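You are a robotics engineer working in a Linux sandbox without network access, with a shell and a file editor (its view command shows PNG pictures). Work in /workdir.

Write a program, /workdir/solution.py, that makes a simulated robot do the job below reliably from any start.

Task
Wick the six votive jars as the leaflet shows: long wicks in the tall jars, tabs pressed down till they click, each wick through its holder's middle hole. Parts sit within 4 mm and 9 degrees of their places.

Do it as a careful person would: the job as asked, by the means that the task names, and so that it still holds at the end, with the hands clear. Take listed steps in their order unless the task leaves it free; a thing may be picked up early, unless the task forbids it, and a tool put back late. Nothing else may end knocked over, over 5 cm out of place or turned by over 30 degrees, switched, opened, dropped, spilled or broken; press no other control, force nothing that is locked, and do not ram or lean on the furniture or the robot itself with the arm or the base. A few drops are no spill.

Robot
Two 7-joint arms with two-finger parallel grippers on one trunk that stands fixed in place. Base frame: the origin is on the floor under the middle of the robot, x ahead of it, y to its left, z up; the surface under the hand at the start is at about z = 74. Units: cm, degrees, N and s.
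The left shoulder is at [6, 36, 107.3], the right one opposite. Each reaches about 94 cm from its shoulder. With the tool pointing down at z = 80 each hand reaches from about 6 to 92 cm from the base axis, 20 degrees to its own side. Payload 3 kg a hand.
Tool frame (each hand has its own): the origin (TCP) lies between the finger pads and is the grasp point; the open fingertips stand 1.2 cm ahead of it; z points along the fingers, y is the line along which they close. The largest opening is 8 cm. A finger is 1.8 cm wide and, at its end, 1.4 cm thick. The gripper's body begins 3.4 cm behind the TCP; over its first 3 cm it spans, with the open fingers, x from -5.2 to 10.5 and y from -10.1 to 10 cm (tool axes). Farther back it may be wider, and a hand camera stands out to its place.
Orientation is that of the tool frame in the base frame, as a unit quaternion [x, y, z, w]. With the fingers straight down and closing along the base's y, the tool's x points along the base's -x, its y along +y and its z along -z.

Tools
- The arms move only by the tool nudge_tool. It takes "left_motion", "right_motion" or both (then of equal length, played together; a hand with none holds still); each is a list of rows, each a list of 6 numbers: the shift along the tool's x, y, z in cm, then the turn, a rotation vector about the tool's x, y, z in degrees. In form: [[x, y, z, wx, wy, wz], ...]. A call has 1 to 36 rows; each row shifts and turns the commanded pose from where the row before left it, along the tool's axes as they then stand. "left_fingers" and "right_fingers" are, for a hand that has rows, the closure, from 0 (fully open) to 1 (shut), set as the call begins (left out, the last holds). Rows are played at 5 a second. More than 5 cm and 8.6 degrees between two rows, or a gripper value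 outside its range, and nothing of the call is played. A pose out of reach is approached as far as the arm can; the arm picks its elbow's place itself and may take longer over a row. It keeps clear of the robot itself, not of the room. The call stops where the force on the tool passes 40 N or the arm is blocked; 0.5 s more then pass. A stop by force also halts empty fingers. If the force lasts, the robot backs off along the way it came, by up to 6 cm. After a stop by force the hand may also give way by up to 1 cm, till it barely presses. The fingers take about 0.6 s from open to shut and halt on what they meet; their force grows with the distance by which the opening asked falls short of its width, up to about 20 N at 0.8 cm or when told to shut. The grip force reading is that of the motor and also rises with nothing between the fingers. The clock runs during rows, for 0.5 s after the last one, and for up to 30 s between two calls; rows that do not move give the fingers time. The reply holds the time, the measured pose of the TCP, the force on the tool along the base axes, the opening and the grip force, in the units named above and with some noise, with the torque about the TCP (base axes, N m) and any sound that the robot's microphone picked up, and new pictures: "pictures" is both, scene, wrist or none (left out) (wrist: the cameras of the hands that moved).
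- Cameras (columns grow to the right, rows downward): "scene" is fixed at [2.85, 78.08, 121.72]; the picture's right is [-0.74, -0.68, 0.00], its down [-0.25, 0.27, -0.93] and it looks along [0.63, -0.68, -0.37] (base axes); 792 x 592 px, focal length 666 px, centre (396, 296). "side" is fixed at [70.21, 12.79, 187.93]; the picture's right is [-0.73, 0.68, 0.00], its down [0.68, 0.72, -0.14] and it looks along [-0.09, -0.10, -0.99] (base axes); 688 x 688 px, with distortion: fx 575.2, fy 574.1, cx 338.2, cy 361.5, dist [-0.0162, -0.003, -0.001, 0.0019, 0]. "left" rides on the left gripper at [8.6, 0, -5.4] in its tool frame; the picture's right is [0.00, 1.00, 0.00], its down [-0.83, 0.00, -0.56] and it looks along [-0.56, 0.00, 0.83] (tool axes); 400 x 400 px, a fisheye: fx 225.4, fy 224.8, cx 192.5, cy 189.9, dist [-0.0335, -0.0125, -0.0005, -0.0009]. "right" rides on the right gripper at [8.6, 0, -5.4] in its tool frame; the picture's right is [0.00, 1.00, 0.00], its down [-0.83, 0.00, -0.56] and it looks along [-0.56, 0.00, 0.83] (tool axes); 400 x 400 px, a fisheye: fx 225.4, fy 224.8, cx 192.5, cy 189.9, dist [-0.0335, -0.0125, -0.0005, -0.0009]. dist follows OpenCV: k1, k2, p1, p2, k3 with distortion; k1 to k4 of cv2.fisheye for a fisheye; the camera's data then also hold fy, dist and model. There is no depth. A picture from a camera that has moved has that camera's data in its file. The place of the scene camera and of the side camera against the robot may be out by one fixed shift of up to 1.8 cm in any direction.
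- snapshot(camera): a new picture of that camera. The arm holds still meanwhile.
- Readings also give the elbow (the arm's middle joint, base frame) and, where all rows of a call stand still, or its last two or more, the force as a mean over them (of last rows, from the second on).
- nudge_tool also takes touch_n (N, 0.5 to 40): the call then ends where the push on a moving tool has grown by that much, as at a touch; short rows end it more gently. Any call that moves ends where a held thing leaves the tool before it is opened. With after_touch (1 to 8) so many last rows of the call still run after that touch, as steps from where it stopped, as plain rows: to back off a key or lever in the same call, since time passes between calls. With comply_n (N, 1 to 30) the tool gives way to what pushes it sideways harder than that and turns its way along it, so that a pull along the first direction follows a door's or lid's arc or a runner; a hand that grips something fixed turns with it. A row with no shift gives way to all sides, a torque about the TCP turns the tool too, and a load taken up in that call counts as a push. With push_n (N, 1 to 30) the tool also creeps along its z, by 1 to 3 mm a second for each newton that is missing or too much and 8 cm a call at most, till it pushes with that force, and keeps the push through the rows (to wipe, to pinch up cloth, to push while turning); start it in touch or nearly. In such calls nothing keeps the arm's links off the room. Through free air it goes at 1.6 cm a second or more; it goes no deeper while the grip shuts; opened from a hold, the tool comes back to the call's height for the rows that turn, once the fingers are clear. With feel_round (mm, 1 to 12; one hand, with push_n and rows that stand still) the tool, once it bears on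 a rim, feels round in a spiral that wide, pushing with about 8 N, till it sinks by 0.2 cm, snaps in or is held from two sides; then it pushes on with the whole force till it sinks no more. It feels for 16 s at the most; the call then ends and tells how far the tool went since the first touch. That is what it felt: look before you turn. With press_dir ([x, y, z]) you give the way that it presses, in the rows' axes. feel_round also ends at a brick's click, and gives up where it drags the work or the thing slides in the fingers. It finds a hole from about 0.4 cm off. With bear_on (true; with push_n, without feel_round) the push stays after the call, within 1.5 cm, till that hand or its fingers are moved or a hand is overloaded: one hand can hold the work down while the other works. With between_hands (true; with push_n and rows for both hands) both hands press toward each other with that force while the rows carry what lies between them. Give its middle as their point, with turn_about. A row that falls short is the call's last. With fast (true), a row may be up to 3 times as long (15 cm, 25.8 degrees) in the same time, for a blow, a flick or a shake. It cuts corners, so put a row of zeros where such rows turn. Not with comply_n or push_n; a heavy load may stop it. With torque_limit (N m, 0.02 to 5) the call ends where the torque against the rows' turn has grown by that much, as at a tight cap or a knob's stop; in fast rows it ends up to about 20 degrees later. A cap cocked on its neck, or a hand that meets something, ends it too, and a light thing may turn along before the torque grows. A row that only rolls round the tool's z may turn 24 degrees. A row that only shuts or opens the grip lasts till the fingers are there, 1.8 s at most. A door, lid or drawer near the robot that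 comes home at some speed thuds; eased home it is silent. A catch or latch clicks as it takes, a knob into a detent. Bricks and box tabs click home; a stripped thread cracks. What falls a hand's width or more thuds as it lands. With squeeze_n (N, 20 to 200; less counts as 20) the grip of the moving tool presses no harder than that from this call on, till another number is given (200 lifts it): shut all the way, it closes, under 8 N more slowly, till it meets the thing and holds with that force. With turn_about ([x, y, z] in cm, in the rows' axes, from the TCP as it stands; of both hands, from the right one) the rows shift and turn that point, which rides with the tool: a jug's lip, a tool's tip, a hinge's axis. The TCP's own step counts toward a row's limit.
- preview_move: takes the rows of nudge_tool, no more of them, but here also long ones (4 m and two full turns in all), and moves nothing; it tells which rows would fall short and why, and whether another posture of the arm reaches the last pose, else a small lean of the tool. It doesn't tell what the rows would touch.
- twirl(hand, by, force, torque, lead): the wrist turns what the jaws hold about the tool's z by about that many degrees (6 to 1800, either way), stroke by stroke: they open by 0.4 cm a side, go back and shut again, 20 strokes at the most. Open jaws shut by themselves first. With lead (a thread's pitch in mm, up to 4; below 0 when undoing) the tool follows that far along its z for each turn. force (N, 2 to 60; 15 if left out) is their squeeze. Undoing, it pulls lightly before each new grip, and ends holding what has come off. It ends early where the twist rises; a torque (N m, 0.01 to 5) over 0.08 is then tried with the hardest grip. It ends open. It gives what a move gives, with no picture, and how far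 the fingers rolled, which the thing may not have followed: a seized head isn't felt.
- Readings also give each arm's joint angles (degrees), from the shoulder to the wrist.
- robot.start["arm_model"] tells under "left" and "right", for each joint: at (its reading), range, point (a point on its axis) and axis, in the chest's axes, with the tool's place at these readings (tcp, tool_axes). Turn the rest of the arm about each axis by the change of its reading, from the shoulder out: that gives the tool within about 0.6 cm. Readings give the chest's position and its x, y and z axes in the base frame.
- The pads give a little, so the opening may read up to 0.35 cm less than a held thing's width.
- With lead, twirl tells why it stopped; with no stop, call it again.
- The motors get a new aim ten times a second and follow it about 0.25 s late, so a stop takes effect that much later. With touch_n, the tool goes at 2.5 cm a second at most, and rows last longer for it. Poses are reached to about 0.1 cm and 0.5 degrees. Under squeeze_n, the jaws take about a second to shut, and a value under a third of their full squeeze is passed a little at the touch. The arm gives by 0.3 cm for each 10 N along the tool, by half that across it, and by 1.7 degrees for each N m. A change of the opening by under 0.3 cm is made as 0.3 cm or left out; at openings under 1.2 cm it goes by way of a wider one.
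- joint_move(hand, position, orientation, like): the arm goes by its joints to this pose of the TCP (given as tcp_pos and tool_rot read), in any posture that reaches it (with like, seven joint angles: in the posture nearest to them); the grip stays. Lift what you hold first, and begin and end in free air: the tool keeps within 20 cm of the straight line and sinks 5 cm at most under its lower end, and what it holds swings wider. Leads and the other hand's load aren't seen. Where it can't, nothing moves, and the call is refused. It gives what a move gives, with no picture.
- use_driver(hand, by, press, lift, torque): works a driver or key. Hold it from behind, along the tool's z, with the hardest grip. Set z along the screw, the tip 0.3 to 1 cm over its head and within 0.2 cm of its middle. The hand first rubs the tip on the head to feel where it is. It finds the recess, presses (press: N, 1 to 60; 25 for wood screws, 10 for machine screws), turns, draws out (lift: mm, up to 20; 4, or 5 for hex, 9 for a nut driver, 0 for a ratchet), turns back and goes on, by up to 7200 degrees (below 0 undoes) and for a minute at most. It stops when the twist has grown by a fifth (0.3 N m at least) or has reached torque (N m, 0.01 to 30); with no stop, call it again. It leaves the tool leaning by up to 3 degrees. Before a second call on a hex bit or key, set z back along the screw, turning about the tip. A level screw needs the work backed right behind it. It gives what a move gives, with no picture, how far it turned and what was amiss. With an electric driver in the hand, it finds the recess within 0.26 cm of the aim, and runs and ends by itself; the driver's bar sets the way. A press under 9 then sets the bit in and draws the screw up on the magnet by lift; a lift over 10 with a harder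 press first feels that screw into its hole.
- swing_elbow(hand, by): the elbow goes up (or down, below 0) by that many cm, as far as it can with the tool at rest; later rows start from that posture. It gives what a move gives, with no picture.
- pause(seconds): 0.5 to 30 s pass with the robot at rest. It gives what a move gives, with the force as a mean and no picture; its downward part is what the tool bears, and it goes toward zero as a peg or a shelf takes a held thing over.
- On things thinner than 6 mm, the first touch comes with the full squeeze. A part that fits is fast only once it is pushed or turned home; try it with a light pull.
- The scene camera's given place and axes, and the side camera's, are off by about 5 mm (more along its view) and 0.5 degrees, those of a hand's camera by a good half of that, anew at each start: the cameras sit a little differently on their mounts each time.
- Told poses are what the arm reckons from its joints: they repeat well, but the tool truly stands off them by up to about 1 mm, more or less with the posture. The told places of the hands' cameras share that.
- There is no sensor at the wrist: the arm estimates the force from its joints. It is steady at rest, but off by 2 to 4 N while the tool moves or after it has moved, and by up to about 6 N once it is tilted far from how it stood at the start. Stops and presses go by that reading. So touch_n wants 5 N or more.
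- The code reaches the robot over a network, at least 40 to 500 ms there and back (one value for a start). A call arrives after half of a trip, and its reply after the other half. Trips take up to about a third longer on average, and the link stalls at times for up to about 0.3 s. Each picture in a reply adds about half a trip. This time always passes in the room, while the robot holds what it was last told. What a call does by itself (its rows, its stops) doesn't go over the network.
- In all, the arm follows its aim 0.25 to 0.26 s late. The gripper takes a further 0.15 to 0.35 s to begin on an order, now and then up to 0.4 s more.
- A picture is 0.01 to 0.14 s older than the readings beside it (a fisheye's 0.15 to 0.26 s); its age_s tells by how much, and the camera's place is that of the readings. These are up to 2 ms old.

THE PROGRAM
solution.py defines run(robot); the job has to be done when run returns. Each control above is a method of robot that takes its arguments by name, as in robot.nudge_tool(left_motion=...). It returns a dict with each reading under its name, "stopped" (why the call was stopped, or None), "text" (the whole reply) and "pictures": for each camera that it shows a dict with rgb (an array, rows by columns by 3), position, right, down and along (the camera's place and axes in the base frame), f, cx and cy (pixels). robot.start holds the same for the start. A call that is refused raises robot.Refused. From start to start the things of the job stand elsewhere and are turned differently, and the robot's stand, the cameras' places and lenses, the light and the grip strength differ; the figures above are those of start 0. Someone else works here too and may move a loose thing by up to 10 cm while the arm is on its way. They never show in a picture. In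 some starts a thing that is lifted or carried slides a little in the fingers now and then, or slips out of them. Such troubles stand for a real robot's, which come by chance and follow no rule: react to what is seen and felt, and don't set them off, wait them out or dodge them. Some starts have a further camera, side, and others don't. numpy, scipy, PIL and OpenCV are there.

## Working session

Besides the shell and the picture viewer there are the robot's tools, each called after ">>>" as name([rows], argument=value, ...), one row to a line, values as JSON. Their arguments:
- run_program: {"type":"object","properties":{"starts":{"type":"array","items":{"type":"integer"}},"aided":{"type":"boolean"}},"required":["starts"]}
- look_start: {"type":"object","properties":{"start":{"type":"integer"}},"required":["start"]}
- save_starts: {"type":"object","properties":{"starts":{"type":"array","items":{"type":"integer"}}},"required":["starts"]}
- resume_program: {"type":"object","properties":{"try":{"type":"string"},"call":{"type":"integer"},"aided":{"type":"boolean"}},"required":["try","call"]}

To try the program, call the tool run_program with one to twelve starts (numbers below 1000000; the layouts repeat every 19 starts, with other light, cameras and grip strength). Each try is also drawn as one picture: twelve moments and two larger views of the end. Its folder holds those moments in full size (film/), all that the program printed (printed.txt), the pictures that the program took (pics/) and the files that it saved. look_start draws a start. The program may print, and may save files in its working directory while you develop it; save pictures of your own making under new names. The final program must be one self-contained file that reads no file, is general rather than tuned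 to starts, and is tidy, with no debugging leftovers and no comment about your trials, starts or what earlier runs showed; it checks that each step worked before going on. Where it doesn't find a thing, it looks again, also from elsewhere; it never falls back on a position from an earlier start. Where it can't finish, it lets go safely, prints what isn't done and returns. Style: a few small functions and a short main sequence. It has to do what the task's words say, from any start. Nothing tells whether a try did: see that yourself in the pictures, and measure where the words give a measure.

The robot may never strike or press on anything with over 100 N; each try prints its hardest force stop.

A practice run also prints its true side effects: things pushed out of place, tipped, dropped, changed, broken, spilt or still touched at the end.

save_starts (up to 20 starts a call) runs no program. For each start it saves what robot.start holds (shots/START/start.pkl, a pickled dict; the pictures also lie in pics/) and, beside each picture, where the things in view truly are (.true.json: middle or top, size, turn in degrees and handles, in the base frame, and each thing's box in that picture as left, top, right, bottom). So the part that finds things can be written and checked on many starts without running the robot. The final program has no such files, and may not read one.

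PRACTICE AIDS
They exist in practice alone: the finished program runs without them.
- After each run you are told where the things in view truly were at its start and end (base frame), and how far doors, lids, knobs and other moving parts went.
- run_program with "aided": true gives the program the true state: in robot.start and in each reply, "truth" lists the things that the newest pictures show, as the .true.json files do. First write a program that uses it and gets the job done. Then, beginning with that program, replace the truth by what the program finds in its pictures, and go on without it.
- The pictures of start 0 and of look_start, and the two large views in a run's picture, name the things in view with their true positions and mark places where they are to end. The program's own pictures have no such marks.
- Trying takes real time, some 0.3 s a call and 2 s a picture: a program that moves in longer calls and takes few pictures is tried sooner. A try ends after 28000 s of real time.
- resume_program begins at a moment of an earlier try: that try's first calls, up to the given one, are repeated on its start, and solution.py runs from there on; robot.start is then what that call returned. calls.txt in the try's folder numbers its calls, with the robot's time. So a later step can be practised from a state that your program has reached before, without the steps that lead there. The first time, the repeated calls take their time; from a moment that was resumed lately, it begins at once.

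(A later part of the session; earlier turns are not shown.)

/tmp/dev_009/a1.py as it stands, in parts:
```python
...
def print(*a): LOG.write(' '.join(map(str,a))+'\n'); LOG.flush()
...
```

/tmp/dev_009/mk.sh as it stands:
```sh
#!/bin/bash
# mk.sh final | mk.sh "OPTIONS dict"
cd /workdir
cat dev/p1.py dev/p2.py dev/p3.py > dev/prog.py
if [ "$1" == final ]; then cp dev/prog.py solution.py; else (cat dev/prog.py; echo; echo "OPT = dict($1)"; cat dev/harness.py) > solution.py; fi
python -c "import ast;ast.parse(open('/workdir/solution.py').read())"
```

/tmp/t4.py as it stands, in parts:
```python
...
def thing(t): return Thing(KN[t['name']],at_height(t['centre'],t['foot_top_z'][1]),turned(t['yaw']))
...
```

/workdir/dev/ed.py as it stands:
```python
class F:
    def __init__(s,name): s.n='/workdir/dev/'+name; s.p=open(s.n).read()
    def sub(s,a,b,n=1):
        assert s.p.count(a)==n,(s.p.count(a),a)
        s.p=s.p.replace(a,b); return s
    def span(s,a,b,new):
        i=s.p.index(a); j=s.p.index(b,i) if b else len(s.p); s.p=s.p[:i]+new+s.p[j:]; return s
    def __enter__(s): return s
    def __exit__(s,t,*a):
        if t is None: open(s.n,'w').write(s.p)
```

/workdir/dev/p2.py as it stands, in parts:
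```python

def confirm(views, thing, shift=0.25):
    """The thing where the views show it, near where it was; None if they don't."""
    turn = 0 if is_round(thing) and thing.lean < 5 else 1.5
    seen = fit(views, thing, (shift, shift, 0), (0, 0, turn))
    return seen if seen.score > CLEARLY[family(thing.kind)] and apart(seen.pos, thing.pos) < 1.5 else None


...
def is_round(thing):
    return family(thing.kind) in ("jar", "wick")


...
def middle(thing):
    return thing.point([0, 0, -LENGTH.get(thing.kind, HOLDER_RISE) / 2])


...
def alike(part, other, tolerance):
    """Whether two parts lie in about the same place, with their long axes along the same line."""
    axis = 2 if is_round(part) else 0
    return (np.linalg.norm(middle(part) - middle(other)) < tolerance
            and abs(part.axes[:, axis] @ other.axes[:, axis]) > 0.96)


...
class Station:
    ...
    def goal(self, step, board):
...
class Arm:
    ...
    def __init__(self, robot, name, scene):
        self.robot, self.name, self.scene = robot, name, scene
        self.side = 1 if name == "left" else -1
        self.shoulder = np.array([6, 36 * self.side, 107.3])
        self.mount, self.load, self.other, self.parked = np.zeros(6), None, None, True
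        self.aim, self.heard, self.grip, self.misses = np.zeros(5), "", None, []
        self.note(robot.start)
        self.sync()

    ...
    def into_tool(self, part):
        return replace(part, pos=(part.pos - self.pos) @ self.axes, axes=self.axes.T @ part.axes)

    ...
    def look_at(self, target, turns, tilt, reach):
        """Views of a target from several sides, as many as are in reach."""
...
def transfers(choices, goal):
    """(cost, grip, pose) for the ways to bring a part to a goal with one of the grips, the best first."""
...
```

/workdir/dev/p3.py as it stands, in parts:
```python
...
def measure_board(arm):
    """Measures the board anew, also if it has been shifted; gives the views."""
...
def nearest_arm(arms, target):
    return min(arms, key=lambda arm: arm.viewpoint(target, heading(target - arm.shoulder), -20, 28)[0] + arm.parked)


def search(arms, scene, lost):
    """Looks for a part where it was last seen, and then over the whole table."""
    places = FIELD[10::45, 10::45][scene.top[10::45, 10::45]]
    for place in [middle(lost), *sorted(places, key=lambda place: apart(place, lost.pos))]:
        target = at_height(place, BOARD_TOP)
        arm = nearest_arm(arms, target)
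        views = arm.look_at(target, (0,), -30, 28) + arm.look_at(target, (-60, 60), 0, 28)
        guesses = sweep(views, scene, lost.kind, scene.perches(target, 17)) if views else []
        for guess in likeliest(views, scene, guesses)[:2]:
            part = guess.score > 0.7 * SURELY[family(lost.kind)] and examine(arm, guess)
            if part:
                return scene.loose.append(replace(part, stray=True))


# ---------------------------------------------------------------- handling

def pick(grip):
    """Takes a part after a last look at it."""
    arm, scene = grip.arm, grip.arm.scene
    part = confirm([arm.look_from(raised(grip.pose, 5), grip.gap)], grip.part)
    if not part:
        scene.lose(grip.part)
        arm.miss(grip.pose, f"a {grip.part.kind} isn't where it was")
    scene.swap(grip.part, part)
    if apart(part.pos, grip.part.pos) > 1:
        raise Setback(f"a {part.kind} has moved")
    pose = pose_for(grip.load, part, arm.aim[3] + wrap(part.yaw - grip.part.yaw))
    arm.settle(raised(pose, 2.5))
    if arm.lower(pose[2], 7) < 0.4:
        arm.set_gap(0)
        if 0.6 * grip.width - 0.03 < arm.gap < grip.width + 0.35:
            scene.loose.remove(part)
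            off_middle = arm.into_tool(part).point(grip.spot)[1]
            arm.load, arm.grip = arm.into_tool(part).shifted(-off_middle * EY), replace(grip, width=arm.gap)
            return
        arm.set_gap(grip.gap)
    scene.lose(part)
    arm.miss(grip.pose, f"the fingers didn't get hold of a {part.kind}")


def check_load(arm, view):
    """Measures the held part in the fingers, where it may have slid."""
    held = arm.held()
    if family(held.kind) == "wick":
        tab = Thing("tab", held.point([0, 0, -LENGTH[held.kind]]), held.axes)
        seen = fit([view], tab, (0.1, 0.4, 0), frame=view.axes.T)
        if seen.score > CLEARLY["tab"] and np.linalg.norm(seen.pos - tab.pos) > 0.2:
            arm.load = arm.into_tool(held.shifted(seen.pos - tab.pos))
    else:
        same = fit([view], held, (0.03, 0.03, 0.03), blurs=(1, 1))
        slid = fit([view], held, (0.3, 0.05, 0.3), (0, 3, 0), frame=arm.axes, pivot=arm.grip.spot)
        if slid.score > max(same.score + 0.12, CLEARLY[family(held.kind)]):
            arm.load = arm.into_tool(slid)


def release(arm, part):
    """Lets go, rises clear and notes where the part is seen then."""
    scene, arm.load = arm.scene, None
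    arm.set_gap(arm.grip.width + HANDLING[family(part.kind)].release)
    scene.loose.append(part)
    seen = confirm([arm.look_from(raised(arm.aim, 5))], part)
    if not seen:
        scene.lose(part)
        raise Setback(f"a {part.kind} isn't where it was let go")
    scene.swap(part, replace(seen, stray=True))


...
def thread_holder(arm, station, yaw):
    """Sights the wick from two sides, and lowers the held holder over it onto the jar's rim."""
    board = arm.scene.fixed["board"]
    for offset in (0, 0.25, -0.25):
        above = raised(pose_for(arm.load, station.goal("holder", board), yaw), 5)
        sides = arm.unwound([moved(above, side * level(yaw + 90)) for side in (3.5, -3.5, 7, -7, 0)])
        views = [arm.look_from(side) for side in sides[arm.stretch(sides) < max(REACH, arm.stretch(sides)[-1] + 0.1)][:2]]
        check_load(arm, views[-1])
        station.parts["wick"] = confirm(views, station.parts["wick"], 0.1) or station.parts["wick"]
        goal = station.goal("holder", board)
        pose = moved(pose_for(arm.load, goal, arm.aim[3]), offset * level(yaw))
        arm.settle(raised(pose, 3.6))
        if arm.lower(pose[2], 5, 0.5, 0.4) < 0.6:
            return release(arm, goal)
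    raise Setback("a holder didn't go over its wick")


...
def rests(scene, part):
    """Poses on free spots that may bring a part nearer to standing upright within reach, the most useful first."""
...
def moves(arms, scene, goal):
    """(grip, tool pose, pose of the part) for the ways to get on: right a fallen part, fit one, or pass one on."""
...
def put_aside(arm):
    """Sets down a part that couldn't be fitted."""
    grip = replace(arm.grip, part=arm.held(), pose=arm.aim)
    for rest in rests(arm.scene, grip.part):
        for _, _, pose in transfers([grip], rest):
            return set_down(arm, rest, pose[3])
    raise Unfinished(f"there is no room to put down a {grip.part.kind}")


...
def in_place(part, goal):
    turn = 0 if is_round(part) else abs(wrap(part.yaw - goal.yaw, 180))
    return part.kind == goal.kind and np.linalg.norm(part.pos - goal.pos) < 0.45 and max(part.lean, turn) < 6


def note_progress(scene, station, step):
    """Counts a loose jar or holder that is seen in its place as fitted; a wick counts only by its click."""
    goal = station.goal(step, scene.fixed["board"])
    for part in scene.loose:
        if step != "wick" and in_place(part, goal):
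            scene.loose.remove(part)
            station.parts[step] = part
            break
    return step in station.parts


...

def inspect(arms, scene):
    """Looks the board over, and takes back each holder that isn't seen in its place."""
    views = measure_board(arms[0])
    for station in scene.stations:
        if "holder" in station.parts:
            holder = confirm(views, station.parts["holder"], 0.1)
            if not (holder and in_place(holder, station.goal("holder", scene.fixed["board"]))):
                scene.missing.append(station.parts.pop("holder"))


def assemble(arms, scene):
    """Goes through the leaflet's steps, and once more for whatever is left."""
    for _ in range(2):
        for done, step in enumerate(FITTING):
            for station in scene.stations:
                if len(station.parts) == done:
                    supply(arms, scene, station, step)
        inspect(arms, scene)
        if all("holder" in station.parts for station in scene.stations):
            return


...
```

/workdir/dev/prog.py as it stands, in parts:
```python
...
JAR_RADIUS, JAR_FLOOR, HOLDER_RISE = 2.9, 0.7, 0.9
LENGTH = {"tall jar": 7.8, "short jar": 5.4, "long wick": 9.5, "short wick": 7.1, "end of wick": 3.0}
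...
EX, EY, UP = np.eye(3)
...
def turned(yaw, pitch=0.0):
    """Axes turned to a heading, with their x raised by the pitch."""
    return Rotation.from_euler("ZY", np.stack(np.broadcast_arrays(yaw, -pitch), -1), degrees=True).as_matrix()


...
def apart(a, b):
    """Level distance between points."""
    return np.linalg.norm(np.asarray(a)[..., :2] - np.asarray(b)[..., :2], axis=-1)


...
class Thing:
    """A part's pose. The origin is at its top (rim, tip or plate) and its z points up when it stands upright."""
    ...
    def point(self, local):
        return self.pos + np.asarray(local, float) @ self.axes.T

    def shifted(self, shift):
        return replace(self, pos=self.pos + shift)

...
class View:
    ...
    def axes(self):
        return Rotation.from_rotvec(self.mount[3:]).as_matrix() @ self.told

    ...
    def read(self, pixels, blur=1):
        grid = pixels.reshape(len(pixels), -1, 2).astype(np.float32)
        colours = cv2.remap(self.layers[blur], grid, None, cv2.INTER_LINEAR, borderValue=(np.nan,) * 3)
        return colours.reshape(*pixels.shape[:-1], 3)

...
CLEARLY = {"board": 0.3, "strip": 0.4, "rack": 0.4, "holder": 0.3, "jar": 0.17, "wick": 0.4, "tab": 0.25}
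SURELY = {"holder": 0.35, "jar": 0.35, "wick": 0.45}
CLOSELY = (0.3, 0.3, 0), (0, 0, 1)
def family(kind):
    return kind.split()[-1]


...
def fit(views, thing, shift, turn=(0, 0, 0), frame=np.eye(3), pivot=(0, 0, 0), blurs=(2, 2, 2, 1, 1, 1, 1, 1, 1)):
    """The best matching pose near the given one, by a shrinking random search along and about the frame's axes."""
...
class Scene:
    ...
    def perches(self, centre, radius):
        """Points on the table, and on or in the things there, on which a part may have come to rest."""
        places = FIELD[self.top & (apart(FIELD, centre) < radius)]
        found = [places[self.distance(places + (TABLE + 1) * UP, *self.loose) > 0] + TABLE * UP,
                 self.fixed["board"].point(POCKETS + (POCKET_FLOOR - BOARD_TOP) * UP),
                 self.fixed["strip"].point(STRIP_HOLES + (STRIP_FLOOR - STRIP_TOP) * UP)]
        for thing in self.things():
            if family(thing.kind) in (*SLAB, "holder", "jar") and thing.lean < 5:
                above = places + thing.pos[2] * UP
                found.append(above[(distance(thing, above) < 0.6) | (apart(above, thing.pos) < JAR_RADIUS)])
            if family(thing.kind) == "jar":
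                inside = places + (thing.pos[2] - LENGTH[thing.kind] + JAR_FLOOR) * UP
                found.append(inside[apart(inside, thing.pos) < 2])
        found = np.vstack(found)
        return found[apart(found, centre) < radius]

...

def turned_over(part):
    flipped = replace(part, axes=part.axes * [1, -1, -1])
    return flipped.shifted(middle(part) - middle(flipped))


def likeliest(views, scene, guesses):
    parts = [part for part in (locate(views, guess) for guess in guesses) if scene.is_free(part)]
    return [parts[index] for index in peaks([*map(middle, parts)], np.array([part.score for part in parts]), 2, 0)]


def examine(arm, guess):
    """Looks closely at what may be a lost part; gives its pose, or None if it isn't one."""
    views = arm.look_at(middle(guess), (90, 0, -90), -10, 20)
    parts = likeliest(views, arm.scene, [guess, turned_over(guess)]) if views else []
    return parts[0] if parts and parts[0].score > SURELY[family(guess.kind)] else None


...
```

View /workdir/pics/a.png

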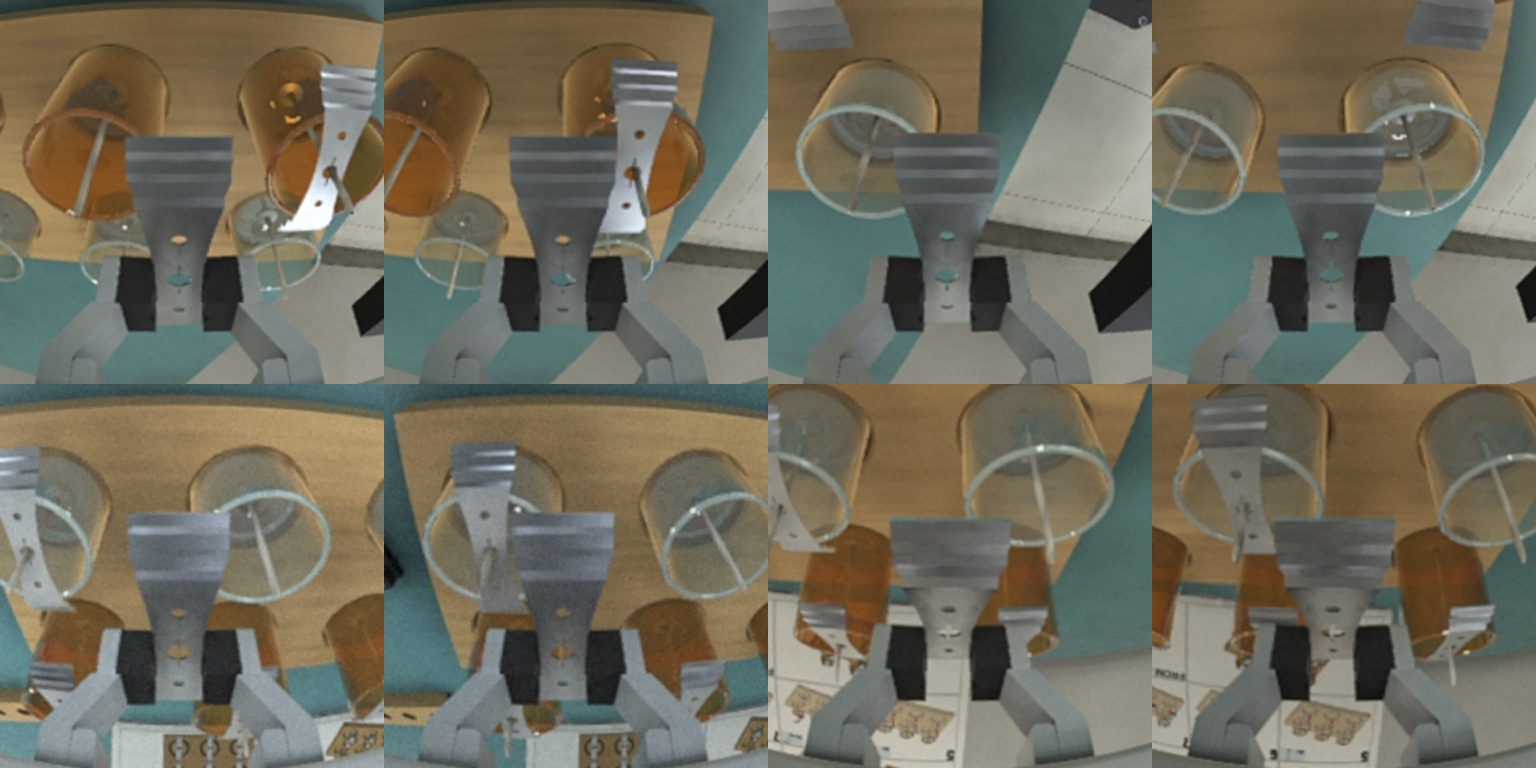

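```bash
cd /workdir; python - <<'E'
import re,glob
for r in sorted(glob.glob('runs/010_*')):
    L=open(r+'/log.txt').read().split('\n'); out=[]
    for i,l in enumerate(L):
        if 'confirm <' in l and 'wick' in l and 'holder' in L[i-1]:
            m=re.findall(r' s(\d\.\d+)',l.split('->')[1]); out.append(m[0] if m else 'None')
    print(r[9:],out)
E
grep -h -E "confirm <(short|long) wick" runs/010_start{3,4,5,7,9}/log.txt | awk -F'->' '{print $2}' | grep -o ' s0\.[0-9]*' | sort | uniq -c | tr '\n' ' '
```

```text
start10 ['0.54', '0.57', '0.56', '0.45', '0.40', '0.43']
start12 ['0.52', '0.55', '0.55', '0.45', '0.48', '0.45']
start13 ['0.54', '0.55', '0.55', '0.46', '0.52', '0.43']
start14 ['0.54', '0.54', '0.49', '0.42', '0.49', '0.42']
start15 ['0.54', '0.55', '0.50', '0.50', '0.48', '0.42']
start17 ['0.58', '0.53', '0.56', '0.52', '0.57', '0.45']
start18 ['0.52', '0.52', '0.54', '0.46', '0.47', 'None', 'None', 'None']
start3 ['0.54', '0.56', '0.56', '0.50', '0.51', '0.55']
start4 ['0.54', '0.55', '0.48', '0.46', '0.49', '0.52']
start5 ['0.55', '0.58', '0.59', '0.54', '0.52', '0.45']
start7 ['0.47', '0.53', '0.55', '0.43', '0.49', '0.43']
start9 ['0.51', '0.48', '0.55', 'None', '0.50', '0.45']
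      2  s0.43       2  s0.45       1  s0.46       1  s0.47       2  s0.48       2  s0.49       2  s0.50       2  s0.51       2  s0.52       3  s0.53       3  s0.54       6  s0.55       2  s0.56       1  s0.58       1  s0.59       1  s0.60       1  s0.62       2  s0.64       1  s0.65       1  s0.66       7  s0.67       3  s0.68       4  s0.69       1  s0.70       2  s0.71       1  s0.72       3  s0.73       1  s0.75 
```

```bash
cd /workdir/dev; cat > e20.py <<'E'
from ed import F
with F('p2.py') as f:
    f.sub('''def confirm(views, thing, shift=0.25):
    """The thing where the views show it, near where it was; None if they don't."""
''','''def confirm(views, thing, shift=0.25, leniency=0.0):
    """The thing where the views show it, near where it was; None if they don't."""
''')
    f.sub('''    return seen if seen.score > CLEARLY[family(thing.kind)] and apart(seen.pos, thing.pos) < 1.5 else None''',
'''    clear = seen.score + leniency > CLEARLY[family(thing.kind)]
    return seen if clear and apart(seen.pos, thing.pos) < 1.5 else None''')
    f.sub('''    return (np.linalg.norm(middle(part) - middle(other)) < tolerance
''','''    return (np.linalg.norm((middle(part) - middle(other)) * [1, 1, 0.4]) < tolerance
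''')
    f.sub('''        self.aim, self.heard, self.grip, self.misses = np.zeros(5), "", None, []
''','''        self.aim, self.heard, self.grip, self.as_taken, self.misses = np.zeros(5), "", None, None, []
''')
with F('p3.py') as f:
    f.sub('''            arm.load, arm.grip = arm.into_tool(part).shifted(-off_middle * EY), replace(grip, width=arm.gap)
''','''            arm.load = arm.as_taken = arm.into_tool(part).shifted(-off_middle * EY)
            arm.grip = replace(grip, width=arm.gap)
''')
    f.span('''    held = arm.held()
    if family(held.kind) == "wick":''','def release','''    arm.load = arm.as_taken
    held = arm.held()
    if family(held.kind) == "wick":
        tab = Thing("tab", held.point([0, 0, -LENGTH[held.kind]]), held.axes)
        seen = fit([view], tab, (0.1, 0.4, 0), frame=view.axes.T)
        if seen.score > CLEARLY["tab"] and np.linalg.norm(seen.pos - tab.pos) > 0.2:
            arm.load = arm.into_tool(held.shifted(seen.pos - tab.pos))
        return
    same = fit([view], held, (0.03, 0.03, 0.03), blurs=(1, 1))
    slid = fit([view], held, (0.3, 0.05, 0.3 * is_round(held)), (0, 3, 0), turned(arm.aim[3]), arm.grip.spot)
    if slid.score > max(same.score + 0.12, CLEARLY[family(held.kind)]) and np.linalg.norm(slid.pos - held.pos) < 1:
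        arm.load = arm.into_tool(slid)


''')
    f.sub('confirm(views, station.parts["wick"], 0.1) or','confirm(views, station.parts["wick"], 0.1, 0.12) or')
    f.sub('''    for rest in rests(arm.scene, grip.part):
        for _, _, pose in transfers([grip], rest):
''','''    for leeway, rest in product((0, 1.5), list(rests(arm.scene, grip.part))):
        for _, _, pose in transfers([grip], rest.shifted(leeway * UP)):
''')
    f.sub('np.linalg.norm(part.pos - goal.pos) < 0.45 and','np.linalg.norm(part.pos - goal.pos) < 0.6 and')
    f.span('''    views = measure_board(arms[0])
    for station in scene.stations:''','def assemble','''    views = measure_board(arms[0])
    for station in scene.stations:
        holder = station.parts.get("holder")
        if holder and not still_there(views, holder):
            closer = nearest_arm(arms, holder.pos).look_at(holder.pos, (-45, 45), -10, 20)
            if closer and not still_there(closer, holder):
                scene.missing.append(station.parts.pop("holder"))


''')
    f.sub('''def inspect(arms, scene):''','''def still_there(views, part):
    seen = confirm(views, part, 0.1)
    return seen and in_place(seen, part)


def inspect(arms, scene):''')
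    f.sub('''            goal = station.goal(step, scene.fixed["board"])
            grip, pose, rest = next(moves(arms, scene, goal), [None] * 3)
''','''            goal = station.goal(step, scene.fixed["board"])
            if not any(part.kind == goal.kind for part in scene.loose) and search(arms, scene, goal):
                continue
            grip, pose, rest = next(moves(arms, scene, goal), [None] * 3)
''')
    f.sub('''                return scene.loose.append(replace(part, stray=True))
''','''                scene.loose.append(replace(part, stray=True))
                return True
    return False
''')
    f.sub('''    """Looks for a part where it was last seen, and then over the whole table."""''','''    """Looks for a part where it was last seen, and then over the whole table; tells whether it is found."""''')
E
python e20.py; ./mk.sh final; cd ..; grep -h -A14 "SEARCH " runs/010_start{3,12,13}/log.txt | grep -v -E "shot|stops so" | cut -c1-200 | head -60
```

```text
 752.4 #375 SEARCH holder [69.92 28.99 82.45] [([59.9, 30.7, 80.1], -9.0, 0), ([68.2, 19.3, 82.5], -8.0, 0), ([70.0, 29.1, 82.5], -8.0, 0), ([58.2, 20.6, 80.1], -9.0, 0), ([56.7, 11.0, 80.1], -9.0, 0)
 771.0 #382    likeliest 
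        <holder [70.14 29.13 83.25] y-9 l180 s0.59 | err [0.14 0.03 0.75] dy-1 tilt0> 
        <holder [61.66 30.42 80.85] y-10 l180 s0.41 | err [ 1.76 -0.28  0.75] dy-1 tilt0> 
        <holder [57.   20.17 76.65] y10 l0 s0.36 | err [-1.2  -0.43 -3.45] dy19>
 805.9 #388    likeliest 
        <holder [70.1  29.11 83.25] y-8 l180 s0.57 | err [0.1  0.01 0.75] dy0 tilt0>
 805.9 #388 SEARCHED <holder [70.1  29.11 83.25] y-8 l180 s0.57 | err [0.1  0.01 0.75] dy0 tilt0>
 805.9 #388 SEARCH holder [66.65  9.31 82.45] [([59.9, 30.7, 80.1], -9.0, 0), ([68.2, 19.3, 82.5], -8.0, 0), ([70.0, 29.1, 82.5], -8.0, 0), ([58.2, 20.6, 80.1], -9.0, 0), ([56.7, 11.0, 80.1], -9.0, 0)
 825.8 #394    likeliest 
        <holder [66.83  9.45 82.5 ] y173 l1 s0.63 | err [ 0.13  0.05 -0.  ] dy-0 tilt0> 
        <holder [55.36 -3.65 75.65] y84 l7 s0.49 | err [ -1.34 -14.65  -4.45] dy-87 tilt0> 
        <holder [58.63  0.59 74.92] y-167 l172 s0.41 | err [  1.93 -10.41  -5.18] dy22 tilt0>
 857.0 #400    likeliest 
        <holder [66.81  9.45 82.5 ] y173 l1 s0.65 | err [ 0.11  0.05 -0.  ] dy0 tilt0>
 857.0 #400 SEARCHED <holder [66.81  9.45 82.5 ] y173 l1 s0.65 | err [ 0.11  0.05 -0.  ] dy0 tilt0>
 857.0 #401 PICK left <holder [70.1  29.11 83.25] y-8 l180 s0.57 | err [0.1  0.01 0.75] dy0 tilt0> (-3.8, 0, -0.6) [66.23 29.64 84.6  -7.81 38.  ] gap 3.55 cost 4.4
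--
 899.7 #408 SEARCH holder [70.25 29.07 83.25] [([59.9, 30.7, 80.1], -9.0, 0), ([68.2, 19.3, 82.5], -8.0, 0), ([70.0, 29.1, 82.5], -8.0, 0), ([58.2, 20.6, 80.1], -9.0, 0), ([56.7, 11.0, 80.1], -9.0, 0)
 917.4 #415    likeliest 
        <holder [70.13 29.12 83.25] y-9 l180 s0.57 | err [0.13 0.02 0.75] dy-1 tilt0> 
        <holder [61.66 30.41 80.85] y-10 l180 s0.41 | err [ 1.76 -0.29  0.75] dy-1 tilt0> 
        <holder [57.63 19.11 76.15] y170 l0 s0.37 | err [-0.57 -1.49 -3.95] dy-1>
 949.0 #421    likeliest 
        <holder [70.11 29.12 83.25] y-8 l180 s0.57 | err [0.11 0.02 0.75] dy0 tilt0>
 949.0 #421 SEARCHED <holder [70.11 29.12 83.25] y-8 l180 s0.57 | err [0.11 0.02 0.75] dy0 tilt0>
 949.0 #422 PICK left <holder [70.11 29.12 83.25] y-8 l180 s0.57 | err [0.11 0.02 0.75] dy0 tilt0> (-3.8, 0, -0.6) [66.24 29.65 84.6  -7.7  38.  ] gap 3.55 cost 6.4
--
 993.4 #429 SEARCH holder [70.25 29.07 83.25] [([59.9, 30.7, 80.1], -9.0, 0), ([68.2, 19.3, 82.5], -8.0, 0), ([70.0, 29.1, 82.5], -8.0, 0), ([58.2, 20.6, 80.1], -9.0, 0), ([56.7, 11.0, 80.1], -9.0, 0)
1011.7 #436    likeliest 
        <holder [70.13 29.15 83.25] y-8 l180 s0.57 | err [0.13 0.05 0.75] dy-0 tilt0> 
        <holder [57.04 20.15 76.65] y10 l0 s0.39 | err [-1.16 -0.45 -3.45] dy19> 
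        <holder [59.07 19.1  76.65] y177 l180 s0.32 | err [ 0.87 -1.5  -3.45] dy6 tilt0>
1046.2 #442    likeliest 
        <holder [70.1  29.13 83.25] y-8 l180 s0.58 | err [0.1  0.03 0.75] dy0 tilt0>
1046.2 #442 SEARCHED <holder [70.1  29.13 83.25] y-8 l180 s0.58 | err [0.1  0.03 0.75] dy0 tilt0>
1046.2 #443 PICK left <holder [70.1  29.13 83.25] y-8 l180 s0.58 | err [0.1  0.03 0.75] dy0 tilt0> (-3.8, 0, -0.6) [  66.02   29.68   84.55 -187.7   -52.  ] gap 3.55 cost 7.3
--
1092.9 #450 SEARCH holder [70.05 29.14 83.25] [([59.9, 30.7, 80.1], -9.0, 0), ([68.2, 19.3, 82.5], -8.0, 0), ([70.0, 29.1, 82.5], -8.0, 0), ([58.2, 20.6, 80.1], -9.0, 0), ([56.7, 11.0, 80.1], -9.0, 0)
1119.4 #458    likeliest 
        <holder [70.18 29.14 83.25] y-8 l180 s0.57 | err [0.18 0.04 0.75] dy-0 tilt0> 
        <holder [61.71 30.41 80.85] y-8 l180 s0.41 | err [ 1.81 -0.29  0.75] dy1 tilt0> 
        <holder [57.   20.16 76.65] y11 l0 s0.36 | err [-1.2  -0.44 -3.45] dy20>
1152.2 #464    likeliest 
        <holder [70.12 29.13 83.25] y-8 l180 s0.57 | err [0.12 0.03 0.75] dy0 tilt0>
1152.2 #464 SEARCHED <holder [70.12 29.13 83.25] y-8 l180 s0.57 | err [0.12 0.03 0.75] dy0 tilt0>
1152.2 #465 PICK left <holder [70.12 29.13 83.25] y-8 l180 s0.57 | err [0.12 0.03 0.75] dy0 tilt0> (-3.8, 0, -0.6) [  66.04   29.68   84.55 -187.78  -52.  ] gap 3.55 cost 9.3
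--
1191.0 #472 SEARCH holder [70.03 29.16 83.25] [([59.9, 30.7, 80.1], -9.0, 0), ([68.2, 19.3, 82.5], -8.0, 0), ([70.0, 29.1, 82.5], -8.0, 0), ([58.2, 20.6, 80.1], -9.0, 0), ([56.7, 11.0, 80.1], -9.0, 0)
1217.2 #480    likeliest 
        <holder [70.21 29.17 83.25] y-8 l180 s0.56 | err [0.21 0.07 0.75] dy0 tilt0> 
        <holder [57.05 20.18 76.65] y12 l0 s0.37 | err [-1.15 -0.42 -3.45] dy21> 
        <holder [59.49 29.17 77.85] y171 l7 s0.33 | err [-0.41 -1.53 -2.25] dy-0 tilt0>
1248.9 #486    likeliest 
        <holder [70.11 29.11 83.25] y-8 l180 s0.59 | err [0.11 0.01 0.75] dy0 tilt0>
1248.9 #486 SEARCHED <holder [70.11 29.11 83.25] y-8 l180 s0.59 | err [0.11 0.01 0.75] dy0 tilt0>
--
 206.8 #100 SEARCH short jar [74.36 66.88 76.7 ] [([62.4, 75.5, 76.7], 76.0, 0), ([80.4, 62.8, 76.7], 72.0, 0)]
 224.4 #107    likeliest 
        <short jar [80.37 62.72 76.7 ] y0 l0 s0.65 | err [-0.03 -0.08  0.  ]> 
```

```bash
cd /workdir/dev; cat > e21.py <<'E'
from ed import F
with F('p1.py') as f:
    f.sub('SURELY = {"holder": 0.35, "jar": 0.35, "wick": 0.45}','SURELY = {"holder": 0.45, "jar": 0.35, "wick": 0.45}')
with F('p2.py') as f:
    f.sub('''                found.append(inside[apart(inside, thing.pos) < 2])
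''','''                found += [inside[apart(inside, thing.pos) < 2], thing.point([[0, 0, 0.1 - HOLDER_RISE]])]
''')
with F('p3.py') as f:
    f.span('def turned_over','def likeliest','''def look_alikes(part):
    """The part, and the same turned over about its middle or, for a holder, about its plate."""
    flipped = replace(part, axes=part.axes * [1, -1, -1])
    return [part, flipped.shifted(middle(part) - middle(flipped))] + [flipped] * (not is_round(part))


''')
    f.sub('[guess, turned_over(guess)]','look_alikes(guess)')
E
python e21.py; ./mk.sh "drops=dict(jar=.2,wick=.4,holder=.35),most=6,calls=1100,wall=3000"; python - <<'E'
import sys; sys.path.insert(0,'/workdir/dev')
import prog
E
```

```text
(no output)
```

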